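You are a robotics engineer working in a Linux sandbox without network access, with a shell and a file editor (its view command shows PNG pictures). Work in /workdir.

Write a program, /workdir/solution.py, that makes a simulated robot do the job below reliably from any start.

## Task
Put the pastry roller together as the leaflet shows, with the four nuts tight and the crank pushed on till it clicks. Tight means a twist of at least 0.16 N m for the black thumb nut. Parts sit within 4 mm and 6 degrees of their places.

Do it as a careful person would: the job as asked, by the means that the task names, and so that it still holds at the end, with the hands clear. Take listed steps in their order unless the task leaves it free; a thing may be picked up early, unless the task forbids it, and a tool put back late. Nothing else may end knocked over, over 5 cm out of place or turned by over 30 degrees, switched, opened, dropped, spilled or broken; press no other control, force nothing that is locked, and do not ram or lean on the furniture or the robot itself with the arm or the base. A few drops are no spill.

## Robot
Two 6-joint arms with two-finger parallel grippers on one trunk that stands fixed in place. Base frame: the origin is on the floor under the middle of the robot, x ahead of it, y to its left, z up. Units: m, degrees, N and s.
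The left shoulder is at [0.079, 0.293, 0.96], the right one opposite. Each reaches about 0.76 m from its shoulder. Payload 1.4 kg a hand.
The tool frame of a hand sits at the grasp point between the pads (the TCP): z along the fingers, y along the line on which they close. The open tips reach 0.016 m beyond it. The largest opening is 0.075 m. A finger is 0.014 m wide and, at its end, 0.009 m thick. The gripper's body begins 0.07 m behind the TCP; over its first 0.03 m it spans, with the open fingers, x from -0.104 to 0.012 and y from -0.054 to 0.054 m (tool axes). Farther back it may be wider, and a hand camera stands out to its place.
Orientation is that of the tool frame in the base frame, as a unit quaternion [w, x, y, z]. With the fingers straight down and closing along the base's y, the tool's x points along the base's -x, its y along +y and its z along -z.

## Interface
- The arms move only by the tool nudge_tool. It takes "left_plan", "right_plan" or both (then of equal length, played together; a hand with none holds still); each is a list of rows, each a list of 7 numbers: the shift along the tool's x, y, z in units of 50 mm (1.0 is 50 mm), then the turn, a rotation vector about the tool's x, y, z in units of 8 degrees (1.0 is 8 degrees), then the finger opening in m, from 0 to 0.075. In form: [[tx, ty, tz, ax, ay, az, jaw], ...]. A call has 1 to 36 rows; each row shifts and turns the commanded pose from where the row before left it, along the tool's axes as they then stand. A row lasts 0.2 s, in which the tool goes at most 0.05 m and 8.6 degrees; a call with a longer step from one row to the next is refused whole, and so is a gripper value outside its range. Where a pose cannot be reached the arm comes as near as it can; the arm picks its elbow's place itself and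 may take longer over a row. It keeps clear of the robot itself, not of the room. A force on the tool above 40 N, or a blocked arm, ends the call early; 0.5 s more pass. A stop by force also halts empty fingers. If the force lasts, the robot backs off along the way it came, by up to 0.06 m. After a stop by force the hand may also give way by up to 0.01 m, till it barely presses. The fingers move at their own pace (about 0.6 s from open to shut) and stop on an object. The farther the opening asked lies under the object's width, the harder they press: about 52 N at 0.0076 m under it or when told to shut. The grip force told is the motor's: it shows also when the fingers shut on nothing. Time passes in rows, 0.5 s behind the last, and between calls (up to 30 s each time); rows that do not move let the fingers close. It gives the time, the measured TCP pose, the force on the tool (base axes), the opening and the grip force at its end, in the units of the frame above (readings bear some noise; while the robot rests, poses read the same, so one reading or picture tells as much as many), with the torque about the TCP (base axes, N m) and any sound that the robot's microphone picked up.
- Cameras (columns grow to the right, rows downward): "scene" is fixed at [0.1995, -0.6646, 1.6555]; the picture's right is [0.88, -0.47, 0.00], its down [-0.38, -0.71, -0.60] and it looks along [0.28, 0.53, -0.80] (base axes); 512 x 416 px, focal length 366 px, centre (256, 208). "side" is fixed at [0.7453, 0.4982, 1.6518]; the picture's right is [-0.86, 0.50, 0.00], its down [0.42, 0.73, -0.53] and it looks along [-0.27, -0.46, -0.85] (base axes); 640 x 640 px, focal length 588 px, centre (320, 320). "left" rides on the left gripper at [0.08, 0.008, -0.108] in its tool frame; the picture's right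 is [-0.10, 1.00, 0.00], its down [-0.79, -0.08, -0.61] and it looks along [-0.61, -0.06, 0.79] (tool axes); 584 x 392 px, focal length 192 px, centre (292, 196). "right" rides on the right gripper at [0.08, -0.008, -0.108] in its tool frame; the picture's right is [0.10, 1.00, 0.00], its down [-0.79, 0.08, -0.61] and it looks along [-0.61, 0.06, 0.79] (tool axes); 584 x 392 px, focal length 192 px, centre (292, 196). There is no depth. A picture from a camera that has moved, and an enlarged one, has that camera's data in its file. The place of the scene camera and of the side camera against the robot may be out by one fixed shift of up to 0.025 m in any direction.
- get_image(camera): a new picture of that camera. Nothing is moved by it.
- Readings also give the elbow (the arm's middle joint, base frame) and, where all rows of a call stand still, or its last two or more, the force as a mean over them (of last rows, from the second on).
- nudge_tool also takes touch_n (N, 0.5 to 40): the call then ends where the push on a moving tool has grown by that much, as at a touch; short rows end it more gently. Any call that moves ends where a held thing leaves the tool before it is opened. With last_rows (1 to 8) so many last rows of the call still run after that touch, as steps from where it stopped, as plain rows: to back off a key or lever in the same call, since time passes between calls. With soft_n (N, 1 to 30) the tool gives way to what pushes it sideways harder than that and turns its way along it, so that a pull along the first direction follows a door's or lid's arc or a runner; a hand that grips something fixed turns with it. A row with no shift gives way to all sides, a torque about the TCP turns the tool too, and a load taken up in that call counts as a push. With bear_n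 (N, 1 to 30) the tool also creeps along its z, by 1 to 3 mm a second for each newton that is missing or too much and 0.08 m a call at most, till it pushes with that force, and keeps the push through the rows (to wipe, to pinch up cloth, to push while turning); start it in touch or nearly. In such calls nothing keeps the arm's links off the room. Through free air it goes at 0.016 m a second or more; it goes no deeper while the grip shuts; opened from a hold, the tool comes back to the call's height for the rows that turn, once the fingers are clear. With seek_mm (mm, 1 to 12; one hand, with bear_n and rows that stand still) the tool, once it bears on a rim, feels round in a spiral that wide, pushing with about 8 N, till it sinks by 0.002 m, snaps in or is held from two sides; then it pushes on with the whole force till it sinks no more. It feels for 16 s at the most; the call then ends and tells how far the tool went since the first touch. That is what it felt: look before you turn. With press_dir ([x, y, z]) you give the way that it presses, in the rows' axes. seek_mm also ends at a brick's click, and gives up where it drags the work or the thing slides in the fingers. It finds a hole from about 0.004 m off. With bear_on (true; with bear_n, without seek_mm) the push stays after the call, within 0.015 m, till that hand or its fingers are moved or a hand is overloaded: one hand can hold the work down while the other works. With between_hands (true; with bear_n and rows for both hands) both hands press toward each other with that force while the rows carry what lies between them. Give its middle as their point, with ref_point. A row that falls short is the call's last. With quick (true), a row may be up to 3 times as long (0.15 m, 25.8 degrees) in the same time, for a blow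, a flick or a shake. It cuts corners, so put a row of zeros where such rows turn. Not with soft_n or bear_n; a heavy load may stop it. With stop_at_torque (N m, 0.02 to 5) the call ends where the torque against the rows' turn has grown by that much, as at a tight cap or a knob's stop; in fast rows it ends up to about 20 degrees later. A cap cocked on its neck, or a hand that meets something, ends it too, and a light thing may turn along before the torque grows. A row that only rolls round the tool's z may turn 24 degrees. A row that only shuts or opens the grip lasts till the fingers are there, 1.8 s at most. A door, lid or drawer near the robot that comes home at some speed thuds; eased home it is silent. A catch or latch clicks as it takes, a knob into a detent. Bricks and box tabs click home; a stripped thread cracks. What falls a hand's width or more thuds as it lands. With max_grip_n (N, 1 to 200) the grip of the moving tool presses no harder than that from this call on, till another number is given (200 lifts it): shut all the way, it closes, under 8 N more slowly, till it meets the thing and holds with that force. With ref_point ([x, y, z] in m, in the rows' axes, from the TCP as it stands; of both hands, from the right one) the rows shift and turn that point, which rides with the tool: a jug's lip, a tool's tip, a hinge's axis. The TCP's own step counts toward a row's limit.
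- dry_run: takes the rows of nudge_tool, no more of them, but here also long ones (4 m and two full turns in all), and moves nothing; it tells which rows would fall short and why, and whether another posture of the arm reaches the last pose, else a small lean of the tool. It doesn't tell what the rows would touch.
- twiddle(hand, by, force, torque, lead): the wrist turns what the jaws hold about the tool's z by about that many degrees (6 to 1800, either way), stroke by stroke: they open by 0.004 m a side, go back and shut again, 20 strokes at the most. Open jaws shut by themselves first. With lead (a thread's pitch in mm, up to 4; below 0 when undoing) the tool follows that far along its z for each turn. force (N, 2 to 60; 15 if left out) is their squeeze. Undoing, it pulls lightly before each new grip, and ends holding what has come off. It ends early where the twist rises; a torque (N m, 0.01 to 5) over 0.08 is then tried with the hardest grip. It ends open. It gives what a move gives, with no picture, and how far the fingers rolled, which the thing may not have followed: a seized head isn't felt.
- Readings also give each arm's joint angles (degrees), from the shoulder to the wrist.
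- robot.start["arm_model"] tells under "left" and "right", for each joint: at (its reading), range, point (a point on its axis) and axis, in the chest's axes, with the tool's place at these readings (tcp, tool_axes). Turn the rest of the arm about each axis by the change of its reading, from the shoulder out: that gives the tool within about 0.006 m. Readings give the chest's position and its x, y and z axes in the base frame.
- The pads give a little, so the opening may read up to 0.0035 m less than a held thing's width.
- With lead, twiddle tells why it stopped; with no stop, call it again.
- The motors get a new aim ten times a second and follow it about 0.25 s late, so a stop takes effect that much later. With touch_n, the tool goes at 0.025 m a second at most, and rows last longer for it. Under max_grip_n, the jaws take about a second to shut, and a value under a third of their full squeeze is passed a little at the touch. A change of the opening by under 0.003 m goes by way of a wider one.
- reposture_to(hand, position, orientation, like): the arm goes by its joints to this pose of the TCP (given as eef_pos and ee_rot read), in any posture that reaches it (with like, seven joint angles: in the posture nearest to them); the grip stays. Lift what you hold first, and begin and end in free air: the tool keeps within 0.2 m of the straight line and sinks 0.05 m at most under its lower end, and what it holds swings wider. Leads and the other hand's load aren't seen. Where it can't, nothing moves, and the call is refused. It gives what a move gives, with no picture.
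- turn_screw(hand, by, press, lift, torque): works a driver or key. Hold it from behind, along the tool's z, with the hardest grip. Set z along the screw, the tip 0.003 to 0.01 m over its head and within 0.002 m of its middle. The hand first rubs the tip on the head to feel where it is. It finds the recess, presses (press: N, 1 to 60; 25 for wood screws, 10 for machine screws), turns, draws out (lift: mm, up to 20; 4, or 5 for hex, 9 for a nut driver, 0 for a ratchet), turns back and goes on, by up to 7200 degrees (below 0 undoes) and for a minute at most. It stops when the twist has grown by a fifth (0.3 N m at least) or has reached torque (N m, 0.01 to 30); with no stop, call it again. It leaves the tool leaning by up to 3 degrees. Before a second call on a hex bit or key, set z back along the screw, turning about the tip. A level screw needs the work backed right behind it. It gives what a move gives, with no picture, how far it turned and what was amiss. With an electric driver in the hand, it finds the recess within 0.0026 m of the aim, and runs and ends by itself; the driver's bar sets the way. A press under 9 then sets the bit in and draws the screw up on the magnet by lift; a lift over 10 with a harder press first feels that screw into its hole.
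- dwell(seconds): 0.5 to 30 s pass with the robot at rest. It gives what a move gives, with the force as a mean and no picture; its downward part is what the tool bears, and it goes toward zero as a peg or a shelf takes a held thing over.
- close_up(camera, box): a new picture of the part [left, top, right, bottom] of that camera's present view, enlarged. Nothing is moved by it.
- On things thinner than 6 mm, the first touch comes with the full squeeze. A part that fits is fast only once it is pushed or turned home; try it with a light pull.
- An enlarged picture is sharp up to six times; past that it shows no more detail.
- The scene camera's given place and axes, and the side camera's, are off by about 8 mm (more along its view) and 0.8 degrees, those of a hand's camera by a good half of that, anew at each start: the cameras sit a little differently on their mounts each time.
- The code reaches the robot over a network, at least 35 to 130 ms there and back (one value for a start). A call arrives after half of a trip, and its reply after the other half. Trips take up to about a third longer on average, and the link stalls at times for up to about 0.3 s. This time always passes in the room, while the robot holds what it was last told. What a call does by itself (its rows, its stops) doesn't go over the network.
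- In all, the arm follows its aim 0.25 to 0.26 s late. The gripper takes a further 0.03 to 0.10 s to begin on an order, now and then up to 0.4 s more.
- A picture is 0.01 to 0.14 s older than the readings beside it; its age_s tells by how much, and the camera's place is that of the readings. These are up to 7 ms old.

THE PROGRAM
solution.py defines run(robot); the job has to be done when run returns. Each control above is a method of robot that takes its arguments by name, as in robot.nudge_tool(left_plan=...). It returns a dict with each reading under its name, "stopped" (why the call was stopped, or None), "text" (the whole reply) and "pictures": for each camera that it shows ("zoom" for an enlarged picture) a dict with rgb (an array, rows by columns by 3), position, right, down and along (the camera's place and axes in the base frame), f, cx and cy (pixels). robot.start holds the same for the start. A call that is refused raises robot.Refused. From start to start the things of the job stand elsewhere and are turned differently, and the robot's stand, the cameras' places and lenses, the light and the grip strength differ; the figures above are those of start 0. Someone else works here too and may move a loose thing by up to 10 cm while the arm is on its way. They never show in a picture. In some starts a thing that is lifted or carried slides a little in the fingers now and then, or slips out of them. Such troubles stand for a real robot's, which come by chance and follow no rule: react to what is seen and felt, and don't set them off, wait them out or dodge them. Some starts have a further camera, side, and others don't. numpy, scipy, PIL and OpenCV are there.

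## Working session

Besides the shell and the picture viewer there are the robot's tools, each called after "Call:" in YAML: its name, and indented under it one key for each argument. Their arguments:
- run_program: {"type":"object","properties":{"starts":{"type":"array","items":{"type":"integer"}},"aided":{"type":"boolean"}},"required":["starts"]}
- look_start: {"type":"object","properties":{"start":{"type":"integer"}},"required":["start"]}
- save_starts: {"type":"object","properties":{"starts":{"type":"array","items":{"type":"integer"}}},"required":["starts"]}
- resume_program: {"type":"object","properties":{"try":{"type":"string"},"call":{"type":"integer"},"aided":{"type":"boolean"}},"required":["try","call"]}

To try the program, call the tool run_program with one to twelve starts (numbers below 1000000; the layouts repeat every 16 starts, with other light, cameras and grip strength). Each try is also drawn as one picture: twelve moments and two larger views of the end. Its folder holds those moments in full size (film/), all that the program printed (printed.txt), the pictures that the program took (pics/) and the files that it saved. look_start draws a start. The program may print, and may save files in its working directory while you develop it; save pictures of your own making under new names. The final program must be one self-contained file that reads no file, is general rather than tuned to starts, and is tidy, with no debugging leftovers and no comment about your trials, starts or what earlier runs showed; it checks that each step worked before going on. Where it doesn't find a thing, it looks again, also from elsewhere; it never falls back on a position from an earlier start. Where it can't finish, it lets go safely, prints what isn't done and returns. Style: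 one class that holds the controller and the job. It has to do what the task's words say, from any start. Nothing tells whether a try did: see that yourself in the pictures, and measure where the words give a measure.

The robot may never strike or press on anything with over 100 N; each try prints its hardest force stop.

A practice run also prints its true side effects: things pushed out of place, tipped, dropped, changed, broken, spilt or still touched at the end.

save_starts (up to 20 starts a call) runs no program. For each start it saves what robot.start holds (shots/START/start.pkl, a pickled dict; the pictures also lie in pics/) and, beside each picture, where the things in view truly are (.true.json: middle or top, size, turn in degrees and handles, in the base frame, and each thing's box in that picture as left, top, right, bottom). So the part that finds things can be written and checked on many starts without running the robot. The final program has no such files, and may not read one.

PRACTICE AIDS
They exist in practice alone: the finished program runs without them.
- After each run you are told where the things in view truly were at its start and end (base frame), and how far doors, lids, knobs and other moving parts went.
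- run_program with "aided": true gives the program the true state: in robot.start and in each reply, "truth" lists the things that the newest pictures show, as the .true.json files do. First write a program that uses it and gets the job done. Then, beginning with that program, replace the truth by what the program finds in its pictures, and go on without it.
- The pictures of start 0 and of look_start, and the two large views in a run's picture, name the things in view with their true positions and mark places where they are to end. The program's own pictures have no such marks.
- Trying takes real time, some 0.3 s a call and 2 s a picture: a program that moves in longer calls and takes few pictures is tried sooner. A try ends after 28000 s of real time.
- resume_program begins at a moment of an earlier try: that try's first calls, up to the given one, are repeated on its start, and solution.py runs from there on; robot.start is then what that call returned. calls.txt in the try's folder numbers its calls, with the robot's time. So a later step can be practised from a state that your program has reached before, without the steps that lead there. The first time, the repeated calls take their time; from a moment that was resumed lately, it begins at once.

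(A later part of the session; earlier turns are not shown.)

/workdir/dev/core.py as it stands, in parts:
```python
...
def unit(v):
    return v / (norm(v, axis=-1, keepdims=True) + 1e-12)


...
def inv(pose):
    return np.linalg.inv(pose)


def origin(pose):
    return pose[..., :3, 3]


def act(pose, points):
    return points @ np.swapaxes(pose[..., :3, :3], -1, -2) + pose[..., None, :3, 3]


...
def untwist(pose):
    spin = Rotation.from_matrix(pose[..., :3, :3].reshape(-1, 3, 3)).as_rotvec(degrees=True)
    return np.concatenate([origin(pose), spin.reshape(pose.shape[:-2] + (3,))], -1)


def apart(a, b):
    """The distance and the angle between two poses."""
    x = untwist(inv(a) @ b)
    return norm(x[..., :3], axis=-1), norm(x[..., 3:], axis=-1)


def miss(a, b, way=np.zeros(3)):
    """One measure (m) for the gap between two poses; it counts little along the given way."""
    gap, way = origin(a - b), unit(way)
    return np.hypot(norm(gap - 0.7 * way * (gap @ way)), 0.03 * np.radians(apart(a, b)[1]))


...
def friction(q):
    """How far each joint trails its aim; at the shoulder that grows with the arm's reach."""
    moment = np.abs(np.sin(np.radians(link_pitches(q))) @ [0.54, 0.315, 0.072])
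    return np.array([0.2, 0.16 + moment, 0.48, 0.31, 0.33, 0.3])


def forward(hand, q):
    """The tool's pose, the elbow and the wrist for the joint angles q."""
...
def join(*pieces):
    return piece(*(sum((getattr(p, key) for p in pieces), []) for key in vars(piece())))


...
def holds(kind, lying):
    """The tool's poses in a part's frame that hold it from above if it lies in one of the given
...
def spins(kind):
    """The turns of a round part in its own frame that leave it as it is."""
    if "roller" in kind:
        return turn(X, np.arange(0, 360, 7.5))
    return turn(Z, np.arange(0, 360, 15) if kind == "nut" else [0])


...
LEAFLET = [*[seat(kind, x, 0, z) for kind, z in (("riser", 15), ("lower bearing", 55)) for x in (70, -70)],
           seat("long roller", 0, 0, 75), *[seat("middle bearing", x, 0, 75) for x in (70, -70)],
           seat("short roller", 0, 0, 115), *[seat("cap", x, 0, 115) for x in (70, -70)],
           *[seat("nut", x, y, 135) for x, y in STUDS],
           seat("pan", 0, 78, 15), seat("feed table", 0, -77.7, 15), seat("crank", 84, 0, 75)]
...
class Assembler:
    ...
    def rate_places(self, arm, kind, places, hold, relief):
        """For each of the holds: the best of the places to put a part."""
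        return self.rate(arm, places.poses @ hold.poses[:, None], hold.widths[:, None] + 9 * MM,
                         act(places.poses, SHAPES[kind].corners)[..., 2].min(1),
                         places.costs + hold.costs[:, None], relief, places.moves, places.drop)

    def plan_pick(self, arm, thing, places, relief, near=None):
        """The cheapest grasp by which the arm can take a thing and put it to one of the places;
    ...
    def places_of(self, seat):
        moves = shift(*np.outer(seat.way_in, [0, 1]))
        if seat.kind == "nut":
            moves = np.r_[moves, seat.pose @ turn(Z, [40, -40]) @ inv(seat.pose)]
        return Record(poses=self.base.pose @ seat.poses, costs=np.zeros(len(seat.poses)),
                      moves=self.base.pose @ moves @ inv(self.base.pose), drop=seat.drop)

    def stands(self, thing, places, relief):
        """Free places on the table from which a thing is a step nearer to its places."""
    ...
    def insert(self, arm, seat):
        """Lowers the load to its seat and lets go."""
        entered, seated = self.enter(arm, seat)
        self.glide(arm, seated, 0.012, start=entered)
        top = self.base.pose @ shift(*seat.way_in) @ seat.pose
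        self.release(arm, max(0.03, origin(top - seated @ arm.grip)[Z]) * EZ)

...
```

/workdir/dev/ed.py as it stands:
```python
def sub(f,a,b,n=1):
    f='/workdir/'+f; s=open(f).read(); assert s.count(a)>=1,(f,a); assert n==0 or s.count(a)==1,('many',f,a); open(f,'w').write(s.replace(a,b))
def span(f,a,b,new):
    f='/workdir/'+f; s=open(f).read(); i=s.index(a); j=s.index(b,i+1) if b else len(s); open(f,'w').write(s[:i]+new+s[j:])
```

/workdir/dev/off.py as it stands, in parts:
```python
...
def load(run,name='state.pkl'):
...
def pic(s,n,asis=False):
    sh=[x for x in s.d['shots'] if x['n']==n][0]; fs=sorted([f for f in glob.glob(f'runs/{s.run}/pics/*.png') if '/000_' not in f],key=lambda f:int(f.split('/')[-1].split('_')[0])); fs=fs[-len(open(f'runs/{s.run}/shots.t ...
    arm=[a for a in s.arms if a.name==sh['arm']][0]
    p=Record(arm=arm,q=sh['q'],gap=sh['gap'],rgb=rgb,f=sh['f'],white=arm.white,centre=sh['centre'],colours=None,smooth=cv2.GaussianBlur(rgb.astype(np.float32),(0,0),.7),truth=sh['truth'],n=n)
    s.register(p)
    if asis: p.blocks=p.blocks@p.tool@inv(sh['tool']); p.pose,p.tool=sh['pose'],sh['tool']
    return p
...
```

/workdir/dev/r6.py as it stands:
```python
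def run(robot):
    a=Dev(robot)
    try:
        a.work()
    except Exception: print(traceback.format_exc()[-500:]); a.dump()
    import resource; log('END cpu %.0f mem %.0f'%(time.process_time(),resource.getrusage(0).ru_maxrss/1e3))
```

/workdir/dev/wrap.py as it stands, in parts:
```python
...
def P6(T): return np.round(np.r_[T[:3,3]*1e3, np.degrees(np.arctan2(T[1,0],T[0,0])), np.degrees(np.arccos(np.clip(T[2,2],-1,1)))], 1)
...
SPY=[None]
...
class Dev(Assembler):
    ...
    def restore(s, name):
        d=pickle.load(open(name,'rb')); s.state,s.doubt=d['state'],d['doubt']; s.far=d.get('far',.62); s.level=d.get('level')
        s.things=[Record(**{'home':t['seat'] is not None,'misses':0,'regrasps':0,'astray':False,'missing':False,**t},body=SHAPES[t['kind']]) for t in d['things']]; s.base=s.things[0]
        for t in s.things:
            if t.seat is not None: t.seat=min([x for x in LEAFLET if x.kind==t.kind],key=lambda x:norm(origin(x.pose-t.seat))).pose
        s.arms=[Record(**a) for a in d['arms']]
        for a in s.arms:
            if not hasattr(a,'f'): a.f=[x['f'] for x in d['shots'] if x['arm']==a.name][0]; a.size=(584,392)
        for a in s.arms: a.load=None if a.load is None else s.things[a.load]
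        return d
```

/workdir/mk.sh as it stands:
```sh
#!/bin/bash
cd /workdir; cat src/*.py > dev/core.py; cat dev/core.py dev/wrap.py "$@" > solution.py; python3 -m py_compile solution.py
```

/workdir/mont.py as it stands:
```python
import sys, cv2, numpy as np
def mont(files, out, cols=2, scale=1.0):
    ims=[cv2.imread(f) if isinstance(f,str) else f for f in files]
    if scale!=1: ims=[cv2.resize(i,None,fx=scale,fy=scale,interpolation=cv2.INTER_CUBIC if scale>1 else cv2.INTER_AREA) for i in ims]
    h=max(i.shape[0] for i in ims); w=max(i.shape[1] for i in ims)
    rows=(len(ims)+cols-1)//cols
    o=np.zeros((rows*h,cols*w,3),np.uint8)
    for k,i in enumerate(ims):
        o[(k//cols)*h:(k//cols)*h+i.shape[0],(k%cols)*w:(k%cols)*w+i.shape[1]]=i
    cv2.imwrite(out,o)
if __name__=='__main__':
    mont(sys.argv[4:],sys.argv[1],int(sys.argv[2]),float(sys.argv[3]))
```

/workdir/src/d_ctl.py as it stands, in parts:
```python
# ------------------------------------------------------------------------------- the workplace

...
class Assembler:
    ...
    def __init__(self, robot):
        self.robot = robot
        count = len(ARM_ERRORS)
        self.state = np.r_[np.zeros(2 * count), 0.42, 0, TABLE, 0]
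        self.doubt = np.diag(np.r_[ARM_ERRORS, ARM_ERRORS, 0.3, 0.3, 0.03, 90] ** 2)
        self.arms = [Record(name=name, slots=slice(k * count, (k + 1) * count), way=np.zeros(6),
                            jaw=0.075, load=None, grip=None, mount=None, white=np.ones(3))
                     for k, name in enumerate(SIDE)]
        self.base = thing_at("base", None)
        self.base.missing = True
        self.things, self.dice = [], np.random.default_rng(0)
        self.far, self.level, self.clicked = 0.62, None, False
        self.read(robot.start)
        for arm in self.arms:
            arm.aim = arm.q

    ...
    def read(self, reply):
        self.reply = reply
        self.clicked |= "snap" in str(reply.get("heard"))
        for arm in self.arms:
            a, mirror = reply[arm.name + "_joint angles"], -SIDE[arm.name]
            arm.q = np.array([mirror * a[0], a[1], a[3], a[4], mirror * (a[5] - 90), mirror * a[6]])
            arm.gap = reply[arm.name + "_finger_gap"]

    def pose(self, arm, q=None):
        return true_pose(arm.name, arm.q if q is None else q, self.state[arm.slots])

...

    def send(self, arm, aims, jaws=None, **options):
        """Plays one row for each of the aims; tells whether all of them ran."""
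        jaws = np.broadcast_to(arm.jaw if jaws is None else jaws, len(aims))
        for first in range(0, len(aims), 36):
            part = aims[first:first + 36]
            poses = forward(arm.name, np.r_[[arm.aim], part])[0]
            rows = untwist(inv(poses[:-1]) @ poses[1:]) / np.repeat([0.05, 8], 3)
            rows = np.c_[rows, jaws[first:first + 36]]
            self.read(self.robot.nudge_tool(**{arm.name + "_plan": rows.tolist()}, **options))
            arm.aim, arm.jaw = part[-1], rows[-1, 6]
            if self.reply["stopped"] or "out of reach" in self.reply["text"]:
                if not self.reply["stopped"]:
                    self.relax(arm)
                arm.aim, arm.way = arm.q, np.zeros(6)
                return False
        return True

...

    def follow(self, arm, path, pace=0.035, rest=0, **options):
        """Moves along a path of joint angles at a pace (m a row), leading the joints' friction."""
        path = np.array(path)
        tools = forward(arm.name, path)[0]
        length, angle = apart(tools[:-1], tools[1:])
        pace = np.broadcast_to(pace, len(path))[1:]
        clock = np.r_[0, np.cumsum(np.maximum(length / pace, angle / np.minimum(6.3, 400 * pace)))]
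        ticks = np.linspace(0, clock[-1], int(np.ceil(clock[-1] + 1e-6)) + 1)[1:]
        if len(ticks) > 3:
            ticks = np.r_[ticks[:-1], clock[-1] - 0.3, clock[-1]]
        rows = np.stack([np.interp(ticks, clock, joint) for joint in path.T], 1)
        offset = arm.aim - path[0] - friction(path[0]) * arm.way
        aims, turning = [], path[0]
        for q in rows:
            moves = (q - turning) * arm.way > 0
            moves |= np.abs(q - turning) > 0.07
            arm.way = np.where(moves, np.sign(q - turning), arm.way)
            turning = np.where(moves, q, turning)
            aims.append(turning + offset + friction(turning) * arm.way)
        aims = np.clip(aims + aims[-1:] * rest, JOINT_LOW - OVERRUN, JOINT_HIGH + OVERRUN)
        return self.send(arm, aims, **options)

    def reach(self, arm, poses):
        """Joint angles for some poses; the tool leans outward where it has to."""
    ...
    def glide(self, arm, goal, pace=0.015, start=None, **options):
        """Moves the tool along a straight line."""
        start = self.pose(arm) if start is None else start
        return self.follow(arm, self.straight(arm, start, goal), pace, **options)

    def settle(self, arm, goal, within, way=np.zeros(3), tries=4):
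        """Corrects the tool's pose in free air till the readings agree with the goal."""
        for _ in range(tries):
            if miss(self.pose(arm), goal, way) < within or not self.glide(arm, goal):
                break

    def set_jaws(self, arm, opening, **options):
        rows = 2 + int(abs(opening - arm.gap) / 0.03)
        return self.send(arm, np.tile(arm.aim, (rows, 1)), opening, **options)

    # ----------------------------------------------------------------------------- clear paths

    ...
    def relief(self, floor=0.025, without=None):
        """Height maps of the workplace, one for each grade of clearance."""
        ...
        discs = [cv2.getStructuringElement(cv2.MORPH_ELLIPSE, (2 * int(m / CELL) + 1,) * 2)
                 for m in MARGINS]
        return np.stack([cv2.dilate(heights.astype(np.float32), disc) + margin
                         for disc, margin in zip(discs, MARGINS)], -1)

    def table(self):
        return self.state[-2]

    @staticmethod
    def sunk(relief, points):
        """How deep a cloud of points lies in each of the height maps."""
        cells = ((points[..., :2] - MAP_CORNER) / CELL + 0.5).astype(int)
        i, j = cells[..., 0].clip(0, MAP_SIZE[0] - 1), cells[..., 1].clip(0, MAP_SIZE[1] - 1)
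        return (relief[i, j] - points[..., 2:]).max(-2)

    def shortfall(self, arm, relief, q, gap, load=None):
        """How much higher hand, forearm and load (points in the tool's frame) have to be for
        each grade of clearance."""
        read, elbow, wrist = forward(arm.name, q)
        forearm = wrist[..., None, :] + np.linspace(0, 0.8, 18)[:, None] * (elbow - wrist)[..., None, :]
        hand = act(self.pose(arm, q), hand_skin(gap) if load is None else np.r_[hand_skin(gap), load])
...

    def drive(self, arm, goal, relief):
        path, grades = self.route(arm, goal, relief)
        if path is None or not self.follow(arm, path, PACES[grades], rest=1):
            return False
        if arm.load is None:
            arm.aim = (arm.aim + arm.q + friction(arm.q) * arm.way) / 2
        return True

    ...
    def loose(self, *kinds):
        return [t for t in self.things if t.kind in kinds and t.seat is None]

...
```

```bash
cd /workdir && cat > /tmp/e7.py <<'EOF'
import sys,re; sys.path.insert(0,'/workdir/dev')
from ed import *
span('src/d_ctl.py','    def send(self','            if self.reply["stopped"] or','''    def send(self, arm, aims, **options):
        """Plays a row for each of the aims, or more if it is far; tells whether all of them ran."""
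        aims = np.r_[[arm.aim], aims]
        poses = forward(arm.name, aims)[0]
        length, angle = apart(poses[:-1], poses[1:])
        aims = np.concatenate([np.linspace(a, b, 2 + int(excess))[1:] for a, b, excess
                               in zip(aims, aims[1:], np.maximum(length / 0.046, angle / 8))])
        for part in np.split(aims, range(36, len(aims), 36)):
            poses = forward(arm.name, np.r_[[arm.aim], part])[0]
            rows = untwist(inv(poses[:-1]) @ poses[1:]) / np.repeat([0.05, 8], 3)
            plan = [[*row, float(arm.jaw)] for row in rows.tolist()]
            self.read(self.robot.nudge_tool(**{arm.name + "_plan": plan}, **options))
            arm.aim = part[-1]
''')
span('src/d_ctl.py','    def set_jaws(self','    # ------','''    def set_jaws(self, arm, opening):
        arm.jaw = opening
        self.send(arm, np.tile(arm.aim, (2 + int(abs(opening - arm.gap) / 0.03), 1)))

''')
EOF
python3 /tmp/e7.py; ./mk.sh dev/r6.py; dev/L 042_start33 185 260 "base right|base left" | cut -c1-220; dev/L 042_start44 60 80 "base right|base left"| cut -c1-220; dev/L 042_start44 160 200 "base right|base left"| cut -c1-220
```

```text
[186 280] glide True off [5.3 6. 15.5 2.5 -1.8 -0.3] F [-0.3, 0.2, -0.4]
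[187 280] SEATED long roller [0.4 0.5 1. -0. -0.3 0. ] merits [0.57]
[187 280] DUMP 5
[187 280] STEP 5 middle bearing
[191 292] sight middle bearing pic 191 merit 0.73 score 0.78 share 1.00 moved [-4.6 6. 0. 0.4 1.5 -0.6] 
[191 292] sight nut pic 191 merit 0.00 score 0.00 share 0.00 moved [0. -0. 1.8 -0. 0. 0. ] FAILED
[191 292] PICK middle bearing left cost 9.7 skew 0 gap 42 tool [493.5 233.5 782.1 -151. 134.4] grip [0. 6.4 41.9]
[192 294] settle 1 [-15.9 1.4 -5.8 -1.3 -0.7 0.7] -> [0.9 0.5 0.4 -0.2 -0. 0. ]
[193 295] settle 0 [0.8 -0. -0.2 -0.1 0. 0.2] -> [0.8 -0. -0.2 -0.1 0. 0.2]
[194 296] shut 21.5
[196 298] EMPTY middle bearing pic 191 merit 0.00 score 0.00 share 0.00 gap 0.0 moved [86.4 6.9 -23.7 86. -0.9 82.8] FAILED
[196 298] SETBACK the middle bearing does not sit in the hand as it should
[197 299] STOPPED nudge_tool stopped in row 1 (left hand): the held thing left the tool; the commanded pose is now the measured one
[197 299] glide False off [0.7 -0.3 -26.4 0.1 -0.2 -0.2] F [0.1, -0.7, 1.2]
[204 309] search middle bearing 3 [498.7 250.1 756.9 -50.5 96.6] 0.60
[204 309] REFIND middle bearing [501.9 234.5 787.8 118.4 0.7] -> [497.3 251.3 756.2 -53.4 94.9] 
[204 309] STEP 5 middle bearing
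[207 318] sight middle bearing pic 207 merit 0.74 score 0.81 share 1.00 moved [2.8 0.7 0.5 0. 0.4 -0.1] 
[207 318] sight cap pic 207 merit 0.71 score 0.71 share 0.74 moved [-4.2 -4.1 0.1 -0. -0. 0.6] 
[207 318] PICK middle bearing left cost 12.9 skew 15 gap 48 tool [589.2 217.6 778.8 -119.7 134.4] grip [0. 6.4 38.4]
[208 320] settle 1 [-10.1 -4.5 -9. 0.1 -0.1 -0.1] -> [0.9 0.4 -1.2 0.1 0. 0.3]
[210 322] settle 1 [2. 2. 2.5 -0.7 0.1 0.3] -> [0.9 1.3 0. 0.1 -0. -0. ]
[211 323] shut 21.7
[213 324] EMPTY middle bearing pic 207 merit 0.71 score 0.71 share 0.74 gap 0.3 moved [32. -87.5 37.5 97. -1.6 98.5] FAILED
[213 324] SETBACK the middle bearing does not sit in the hand as it should
[214 325] STOPPED nudge_tool stopped in row 2 (left hand): the held thing left the tool; the commanded pose is now the measured one
[214 325] glide False off [-0.2 -0.9 -27. 0.1 -0. 0.1] F [0.8, -0.1, -0.6]
[221 333] search middle bearing 3 [587.9 219.9 740.6 163.7 0.7] 0.71
[221 333] REFIND middle bearing [596.2 223.7 788. 150.5 0.7] -> [588. 220.4 740.5 163.9 1. ] 
[221 333] STEP 5 middle bearing
[224 340] sight middle bearing pic 224 merit 0.76 score 0.82 share 1.00 moved [-0.4 0.4 -0.1 -0.6 0.9 -0.5] 
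[224 340] sight cap pic 224 merit 0.72 score 0.72 share 0.85 moved [0.5 0.3 -0.5 -0.1 0.3 -0. ] 
[224 340] PICK middle bearing left cost 12.1 skew 15 gap 48 tool [584.9 214. 778.7 -121.7 134.4] grip [0. 6.4 38.4]
[225 342] settle 1 [-9.2 2.5 -9.2 -1. 1.2 0.7] -> [0.2 0.7 1.6 -0.3 0.1 0.3]
[227 344] settle 1 [1.4 0.6 1.4 -0.2 -0.3 0.2] -> [1.1 2.2 0.8 -0.3 0.1 0.1]
[228 345] shut 21.2
[230 346] inspect middle bearing pic 230 merit 0.56 score 0.77 share 1.00 gap 21.2 moved [-0.2 0.1 0. -0.5 4. 1.1] 
[232 350] inspect middle bearing pic 232 merit 0.77 score 0.77 share 1.00 gap 21.2 moved [-0.7 -0. 1.5 -0.1 -1.5 -0.1] 
[237 354] glide True off [2.3 -0.3 4.5 -0.1 -0.3 -0.3] F [-1.7, 3.3, -1.9]
[237 354] settle 4 [-2.9 -0.1 -3.3 -0.4 -1.4 0.9] -> [-4.9 -0.5 -1.4 -0.1 -0.3 -0.3]
[238 354] inspect middle bearing pic 238 merit 0.77 score 0.77 share 1.00 gap 21.2 moved [-0.2 -0. 0.2 -0.2 -0.2 0.1] 
[243 357] glide True off [-0.1 -1.1 5. 0.4 -0.2 -0.3] F [-1.6, 1.5, -2.0]
[243 357] settle 4 [-3.9 -1. -1.3 -0.1 -0.5 -0.4] -> [-3.6 -1.2 -3.4 0.4 -0.2 -0.3]
[244 357] inspect middle bearing pic 244 merit 0.84 score 0.84 share 1.00 gap 21.2 moved [0.1 0.1 -0.5 0. -0.2 0.1] 
[249 360] settle 4 [-3.5 -0.8 -3.9 0.4 -0.6 -0.2] -> [1.3 -1.1 0.2 0.1 -0. -0.1]
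[250 360] inspect middle bearing pic 250 merit 0.77 score 0.77 share 1.00 gap 21.2 moved [-0. -0. 0.3 -0. 0.1 -0.1] 
[252 362] ENTER True aim [70. -0. 132. -180. 0.] at [68.8 0.5 134.8 -179.9 0.1] F [0.6 -0.2 0.4]
[253 364] release middle bearing [70.8 -0.8 81.2 -180. 0.4]
[256 367] SEATED middle bearing [0.7 0.1 1.1 0.2 0.2 0.3] merits [0.71 0.71 0.33 0.3 0.27 0.3 ]
[256 367] DUMP 6
[256 367] STEP 6 middle bearing
[256 367] SETBACK no grasp for the middle bearing is within reach
[256 367] STEP 6 middle bearing
[256 367] SETBACK no grasp for the middle bearing is within reach
[256 367] STEP 6 middle bearing
[256 367] SETBACK no grasp for the middle bearing is within reach
[256 367] STEP 6 middle bearing
[256 367] SETBACK no grasp for the middle bearing is within reach
[256 367] STEP 6 middle bearing
[256 367] SETBACK no grasp for the middle bearing is within reach
[256 367] STEP 6 middle bearing
[258 378] END cpu 87 mem 442
[62 120] thing base [312.9 -60.7 743.3 81.2 0. ] 0.00 0.00
[62 120] thing cap [448. 391.4 748.2 91.8 1.4] 0.65 0.00
[62 120] thing cap [542.5 -8.7 744.1 16.2 1.6] 0.58 0.00
[62 120] thing lower bearing [203.4 102.9 743.4 60.2 0.1] 0.72 0.00
[62 120] thing lower bearing [335.9 239.3 747.9 91.3 1. ] 0.62 0.00
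[62 120] thing riser [338.8 178.4 748. 54.4 0.9] 0.62 0.00
[62 120] thing riser [227.1 357. 747.5 76.3 0.2] 0.53 0.00
[62 120] thing pan [394.1 -296.8 748.1 91.1 1.3] 0.75 0.00
[62 120] thing middle bearing [241.7 169.6 747.6 74.1 0.5] 0.65 0.00
[62 120] thing middle bearing [297.5 498.9 743.7 72.4 1. ] 0.48 0.00
[62 120] thing long roller [241.6 -362.6 772.5 -89.1 0.3] 0.67 0.71
[62 120] thing short roller [316.5 -360.8 773. -88.9 0.2] 0.66 0.05
[62 120] thing crank [402.8 -399.5 759.6 -88.7 2.5] 0.57 0.00
[62 120] thing nut [275.3 297.5 747.3 -0. 0.1] 0.60 0.00
[62 120] thing nut [456. 234.2 747.4 -0. 0.4] 0.56 0.00
[62 120] thing nut [429. 343.5 747.3 -0. 0. ] 0.54 0.00
[62 120] thing nut [214.5 427.7 743.3 0. 0.1] 0.53 0.00
[62 120] thing feed table [512.4 -267.5 748.7 3.5 1.4] 0.57 0.00
[62 120] thing tray [350. 271.4 743.3 0.9 0. ] 0.00 0.00
[62 120] thing tray [360.2 -359.8 743.3 0.7 0. ] 0.00 0.00
[62 120] thing cradle [241.6 -362.6 772.5 -89.1 0.3] 0.00 0.00
[62 120] thing cradle [316.5 -360.8 773. -88.9 0.2] 0.00 0.00
[62 120] DUMP 0
[62 120] STEP 0 riser
[66 130] sight riser pic 66 merit 0.61 score 0.62 share 1.00 moved [-0.8 0.8 -3. 0.3 0.2 -0.3] 
[66 130] sight nut pic 66 merit 0.38 score 0.59 share 0.36 moved [-2.2 -0.4 -0.3 0.4 -0.1 -0. ] 
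[66 130] sight nut pic 66 merit 0.62 score 0.71 share 1.00 moved [-0.5 -0.7 -0.9 -0.2 0.2 0. ] 
[66 130] PICK riser left cost 7.3 skew 0 gap 42 tool [226.3 356.7 789. 166.1 179.7] grip [0. 0. 44.5]
[67 131] settle 1 [-1.5 1.8 -18.7 -0.3 -0.5 -0.3] -> [-0.4 -0.3 1.3 0. 0.1 -0. ]
[68 132] settle 0 [0.9 -0.1 1.1 0. 0.1 -0.1] -> [0.9 -0.1 1.1 0. 0.1 -0.1]
[69 134] shut 21.5
[71 135] EMPTY riser pic 66 merit 0.62 score 0.71 share 1.00 gap 0.1 moved [30.5 63.8 52. 0.6 0.4 76.4] FAILED
[71 135] SETBACK the riser does not sit in the hand as it should
[72 136] STOPPED nudge_tool stopped in row 1 (left hand): the held thing left the tool; the commanded pose is now the measured one
[72 136] glide False off [0.8 0.5 -29.5 -0.1 -0.2 -0.1] F [0.6, 1.1, 0.3]
[79 145] search riser 3 [229.4 358.9 746.3 74.9 1.3] 0.64
[79 145] REFIND riser [229.5 355.7 791.3 76.2 0.2] -> [228.2 357.6 750.3 75. 2.2] 
[79 145] STEP 0 riser
[160 260] ENTER True aim [70. 0. 132. 0. 0.] at [69.8 -0.4 130.8 -0.5 0.2] F [1.55 2.37 -2.3 ]
[161 262] release lower bearing [69.7 -0.2 66.9 -0.5 0.2]
[163 265] glide True off [0.4 0.4 8.3 0.5 -0.5 0.1] F [0.2, 0.7, -1.4]
[164 265] SEATED lower bearing [-0.6 -0.1 0.7 -0.5 0.3 0.1] merits [0.73 0.68 0.67 0.52 0.33 0.31]
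[164 265] DUMP 3
[164 265] STEP 3 lower bearing
[168 278] sight lower bearing pic 168 merit 0.27 score 0.35 share 1.00 moved [-0.3 0.2 -2. -0.1 0. 0.1] FAILED
[168 278] SETBACK the lower bearing is not where it was
[175 293] search lower bearing 3 [202. 101.9 739. 60.6 1.7] 0.61
[175 293] REFIND lower bearing [203.4 102.9 743.4 60.2 0.1] -> [202.6 102.3 741.3 60.5 0.5] 
[175 293] STEP 3 lower bearing
[179 307] sight lower bearing pic 179 merit 0.22 score 0.30 share 1.00 moved [0.2 0.9 0.5 3.4 -0.1 -0.1] FAILED
[179 307] SETBACK the lower bearing is not where it was
[186 322] search lower bearing 3 [200.6 101.8 739.1 60.6 1.7] 0.61
[186 322] REFIND lower bearing [202.6 102.3 741.3 60.5 0.5] -> [201.8 102.3 743.3 60.4 0.4] 
[186 322] STEP 3 lower bearing
[190 334] sight lower bearing pic 190 merit 0.49 score 0.53 share 1.00 moved [0.3 -1.2 -3.9 -1.2 1.4 -0.7] 
[190 334] sight middle bearing pic 190 merit 0.69 score 0.76 share 1.00 moved [1.1 -0.4 -1. 0.2 -0.3 -0.4] 
[190 334] PICK lower bearing right cost 16.0 skew 0 gap 42 tool [203.9 102.5 769.8 149.6 173.4] grip [-0. -1.2 30.4]
[191 336] settle 1 [-10.2 -2.1 -17.4 -1.2 -6.7 -0.7] -> [-1.2 1.6 0. -0.3 0.3 -0.3]
[192 338] settle 0 [-0.2 -0.9 0.8 0.1 -0. 0.3] -> [-0.2 -0.9 0.8 0.1 -0. 0.3]
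[193 339] shut 21.5
[194 341] glide True off [0. -3.5 -5.1 0.8 -0.7 0.1] F [0.7, 3.0, -4.0]
[195 341] inspect lower bearing pic 195 merit 0.67 score 0.67 share 1.00 gap 21.5 moved [1.1 -0.1 -1.3 0.1 -0.2 -0.1] 
[197 346] inspect lower bearing pic 197 merit 0.83 score 0.83 share 0.98 gap 21.5 moved [0.6 -0.1 -1.4 -0.2 1.7 -0.3] 
```

```bash
cd /workdir && cat > /tmp/e8.py <<'EOF'
import sys,re; sys.path.insert(0,'/workdir/dev')
from ed import *
sub('src/d_ctl.py','''        offset = arm.aim - path[0] - friction(path[0]) * arm.way
''','''        offset = arm.aim - path[0] - self.lag(arm, path[0])
''')
sub('src/d_ctl.py','turning + offset + friction(turning) * arm.way','turning + offset + self.lag(arm, turning)')
sub('src/d_ctl.py','(arm.aim + arm.q + friction(arm.q) * arm.way) / 2','(arm.aim + arm.q + self.lag(arm, arm.q)) / 2')
sub('src/d_ctl.py','''    def follow(self''','''    @staticmethod
    def lag(arm, q):
        return friction(q) * arm.stickiness * arm.way

    def follow(self''')
span('src/d_ctl.py','    def settle(self','    def set_jaws','''    def settle(self, arm, goal, within, way=np.zeros(3), tries=4):
        """Corrects the tool's pose in free air till the readings agree with the goal; a joint that
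        turns back shows by its overshoot how much friction it has."""
        for _ in range(tries):
            before = arm.way
            if miss(self.pose(arm), goal, way) < within or not self.glide(arm, goal):
                break
            overshoot = (arm.q - self.reach(arm, goal[None])[0]) * (arm.way - before) / 2
            arm.stickiness = np.clip(arm.stickiness - 0.25 * overshoot / friction(arm.q), 0.4, 1.25)

''')
sub('src/d_ctl.py','''                            jaw=0.075, load=None,''','''                            stickiness=np.full(6, 0.9), jaw=0.075, load=None,''')
sub('dev/wrap.py','''    def drive(s''','''    def send(s, arm, aims, **k):
        a0,q0=arm.aim,arm.q; r=super().send(arm,aims,**k)
        open('joints.txt','a').write(' '.join(['%d %d %d %d %d'%(SPY[0].n,arm.name=='right',r,arm.load is not None,len(aims))]+['%.3f'%v for v in np.r_[a0,q0,arm.aim,arm.q,arm.way,arm.stickiness]])+'\\n'); return r
    def drive(s''')
sub('dev/wrap.py',"""            if not hasattr(a,'f')""","""            if not hasattr(a,'stickiness'): a.stickiness=np.full(6,.9)
            if not hasattr(a,'f')""")
EOF
python3 /tmp/e8.py; ./mk.sh dev/r6.py; cat > /tmp/c3.py <<'EOF'
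import sys; sys.path.insert(0,'/workdir/dev')
from off import *
s=load('042_start33','back256.pkl'); st=LEAFLET[6]; places=s.places_of(st); c=s.loose('middle bearing')[0]
rel=s.relief(floor=-1); print(P6(c.pose),c.pose[:3,:3],c.missing,c.astray, act(c.pose,c.body.corners)[:,2].min())
S=s.stands(c,places,rel); print(S.costs[:5],S.poses[0])
for a in s.arms:
    hold=holds(c.kind,c.pose@spins(c.kind)); b=s.rate_places(a,c.kind,S,hold,rel); print(a.name,len(hold.costs),np.sort(b.costs)[:5], s.plan_pick(a,c,S,rel).cost)
for t in s.things: print(t.kind,P6(t.pose))
EOF
python3 /tmp/c3.py; python3 - <<'EOF'
import cv2
a=[cv2.imread('/workdir/runs/042_start44/o0%d_sight.jpg'%n) for n in (168,179,190)]+[cv2.imread('/workdir/runs/042_start33/o0207_sight.jpg')]
a=[cv2.resize(x,(700,470)) for x in a]
cv2.imwrite('/workdir/v/a.png',cv2.vconcat([cv2.hconcat(a[:2]),cv2.hconcat(a[2:])]))
EOF
```

```text
[497.3 251.3 756.2 -53.4  94.9] [[ 0.05 -0.78 -0.62]
 [-0.07 -0.63  0.78]
 [-1.    0.   -0.09]] False True 0.7416830202205708
[0.69 0.73 0.73 0.74 0.75] [[-0.97  0.   -0.26  0.49]
 [-0.26 -0.    0.97  0.17]
 [ 0.    1.    0.    0.78]
 [ 0.    0.    0.    1.  ]]
left 120 [4.33 4.47 4.47 4.82 4.94] inf
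right 120 [5.38 5.39 5.93 6.45 6.53] inf
base [439.8 -50.5 737.2 -90.1   0. ]
cap [621.7 470.  735.9  45.6   2.2]
cap [674.7 171.6 735.9  12.1   1.8]
lower bearing [439.9  19.5 792.2 -90.1   0. ]
lower bearing [ 439.7 -120.5  792.2  -90.1    0. ]
riser [ 439.7 -120.5  752.2  -90.1    0. ]
riser [439.9  19.5 752.2 -90.1   0. ]
pan [642.7   0.  736.9   5.    1.4]
short roller [ 408.6 -375.1  765.2  -86.     0.6]
long roller [439.8 -50.5 812.2 -90.1   0. ]
crank [ 499.9 -414.   751.8  -86.3    3.4]
nut [428.2 201.  739.5   0.    0.1]
nut [395.5 439.2 735.5   0.    0.4]
nut [276.3 -27.4 735.5  -0.    0.1]
nut [307.6 460.9 735.5  -0.    0.2]
feed table [ 521.5 -249.1  742.3   66.5    2.7]
tray [463.  263.8 736.   -0.4   0. ]
tray [ 457.7 -378.3  739.7    2.6    0. ]
cradle [ 407.4 -380.4  764.9  -86.4    0.2]
cradle [ 332.4 -384.5  765.1  -86.4    0.1]
middle bearing [497.3 251.3 756.2 -53.4  94.9]
middle bearing [ 439.7 -120.5  812.2  -90.1    0. ]
```

View /workdir/v/a.png

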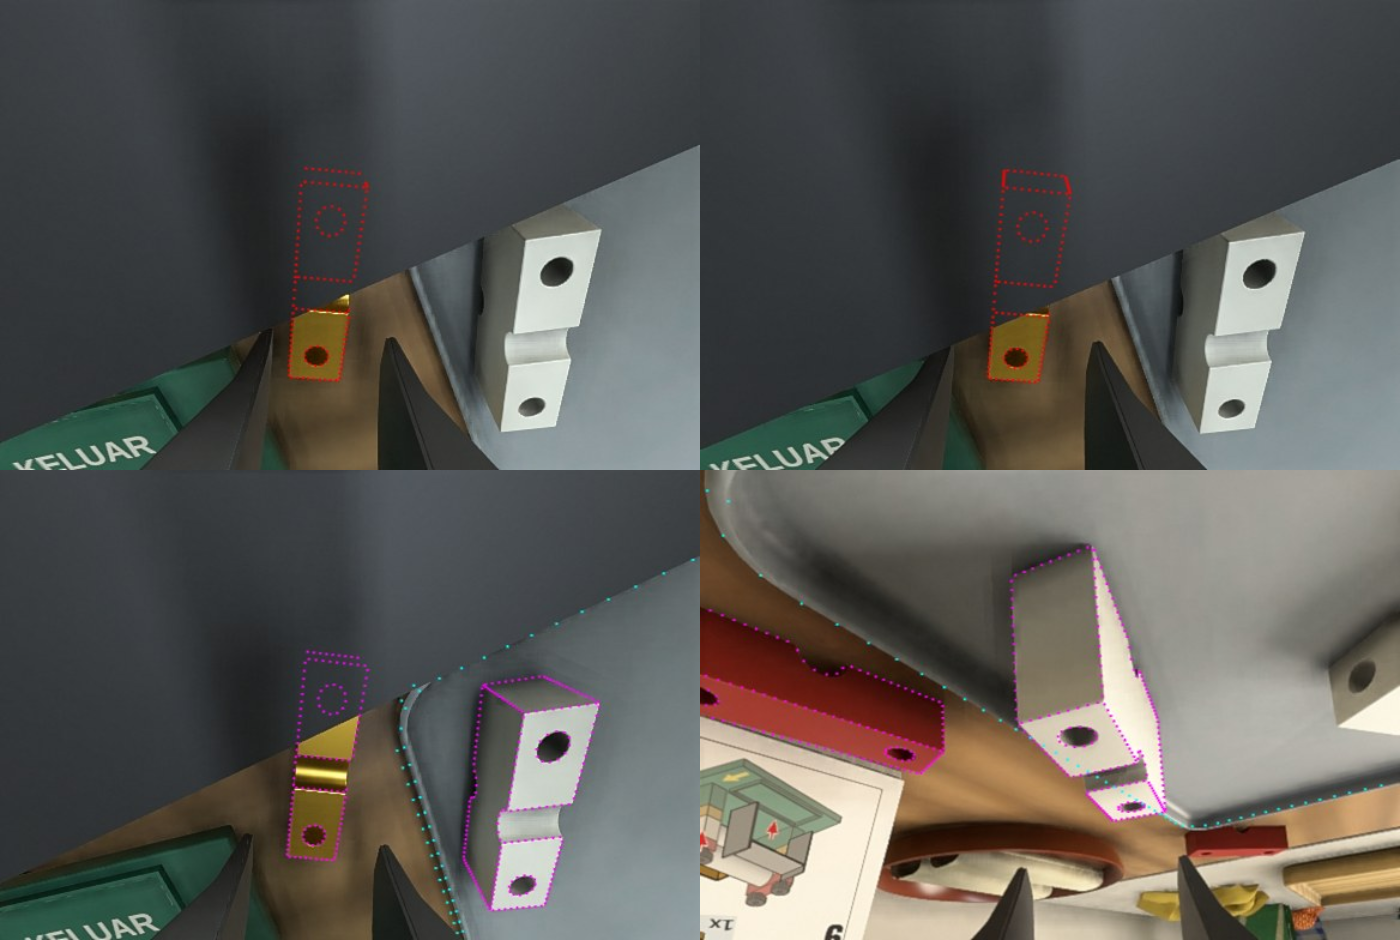

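```bash
cd /workdir && cat > /tmp/t1.py <<'EOF'
import sys; sys.path.insert(0,'/workdir/dev')
from off import *
s=load('042_start44','s4.pkl'); A=[];B=[]
for n,pts in ((168,((0,447),(700,145))),(179,((0,455),(700,150))),(190,((0,420),(700,88)))):
    p=pic(s,n); eye=origin(p.pose); rays=[p.pose[:3,:3]@np.r_[(np.array(u)*584/700-p.centre)/p.f,1] for u in pts]
    nrm=unit(np.cross(*rays)); print(n,'eye',eye,'normal',nrm,'x at z=.85,.86,.87,.88',[round((nrm@eye-nrm[1]*eye[1]-nrm[2]*z)/nrm[0],4) for z in (.85,.86,.87,.88)])
import json
for cam,pts in (('side',((343,93),(345,115),(420,45),(465,160))),):
    d=json.load(open('start0/pics/000_side.json')); print(d)
EOF
python3 /tmp/t1.py; python3 - <<'EOF'
import cv2
im=cv2.imread('/workdir/shots/0/pics/000_side.png') 
import glob; print(glob.glob('/workdir/shots/0/pics/*.png'))
cv2.imwrite('/workdir/v/a.png',cv2.resize(im[0:480,300:640],None,fx=2.5,fy=2.5,interpolation=cv2.INTER_CUBIC))
EOF
```

```text
168 eye [0.13 0.13 0.92] normal [0.9  0.02 0.43] x at z=.85,.86,.87,.88 [np.float64(0.1664), np.float64(0.1616), np.float64(0.1569), np.float64(0.1521)]
179 eye [0.13 0.13 0.92] normal [0.9  0.03 0.44] x at z=.85,.86,.87,.88 [np.float64(0.1647), np.float64(0.1598), np.float64(0.1548), np.float64(0.1498)]
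190 eye [0.14 0.13 0.92] normal [0.96 0.02 0.28] x at z=.85,.86,.87,.88 [np.float64(0.1637), np.float64(0.1608), np.float64(0.1579), np.float64(0.155)]
{'position': [0.7453, 0.4982, 1.6518], 'right': [-0.8644, 0.5028, 0.0], 'down': [0.425, 0.7307, -0.5343], 'along': [-0.2687, -0.4619, -0.8453], 'f': 588.4, 'cx': 320.0, 'cy': 320.0, 'age_s': 0.025}
['/workdir/shots/0/pics/000_scene.png', '/workdir/shots/0/pics/000_left.png', '/workdir/shots/0/pics/000_right.png', '/workdir/shots/0/pics/000_side.png']
```

View /workdir/v/a.png

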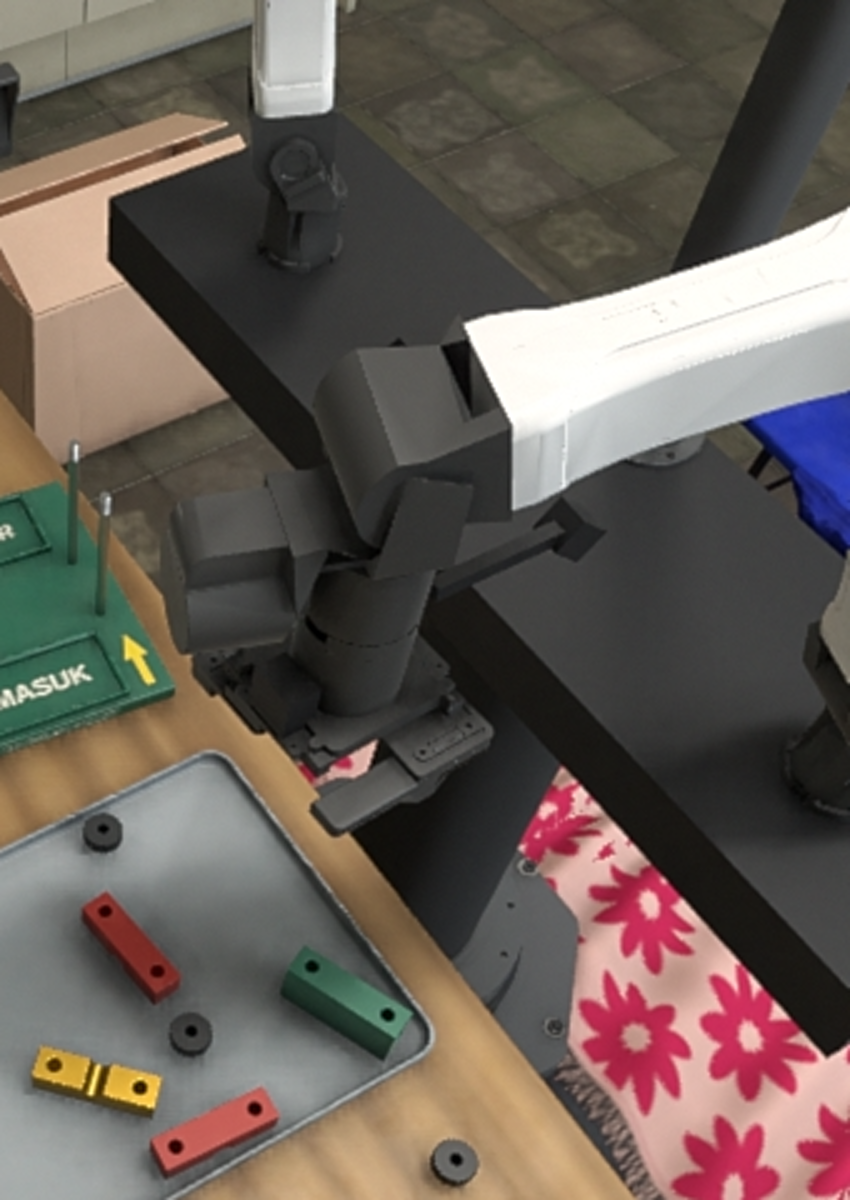

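```bash
cd /workdir && cat > /tmp/t2.py <<'EOF'
import json,numpy as np
d=json.load(open('start0/pics/000_side.json')); R=np.c_[d['right'],d['down'],d['along']]; e=np.array(d['position'])
for name,(u,v) in dict(top_front_right=(110,203),bot_front_right=(110,260),top_back_right=(335,110),top_front_mid=(470,590),top_front_left=(850,985),bot_front_left=(828,1055),right_foot=(300,250)).items():
    r=R@np.r_[(u/2.5+300-320)/d['f'],(v/2.5-320)/d['f'],1]
    print(name,[np.round(e+r*(z-e[2])/r[2],3).tolist() for z in (.80,.86,.88)])
EOF
python3 /tmp/t2.py
```

```text
top_front_right [[0.1, -0.502, 0.8], [0.145, -0.432, 0.86], [0.16, -0.408, 0.88]]
bot_front_right [[0.142, -0.433, 0.8], [0.184, -0.367, 0.86], [0.198, -0.345, 0.88]]
top_back_right [[-0.165, -0.515, 0.8], [-0.101, -0.443, 0.86], [-0.08, -0.42, 0.88]]
top_front_mid [[0.107, 0.03, 0.8], [0.152, 0.063, 0.86], [0.167, 0.074, 0.88]]
top_front_left [[0.106, 0.408, 0.8], [0.151, 0.414, 0.86], [0.166, 0.417, 0.88]]
bot_front_left [[0.153, 0.435, 0.8], [0.195, 0.44, 0.86], [0.209, 0.441, 0.88]]
right_foot [[-0.013, -0.359, 0.8], [0.041, -0.299, 0.86], [0.058, -0.279, 0.88]]
```

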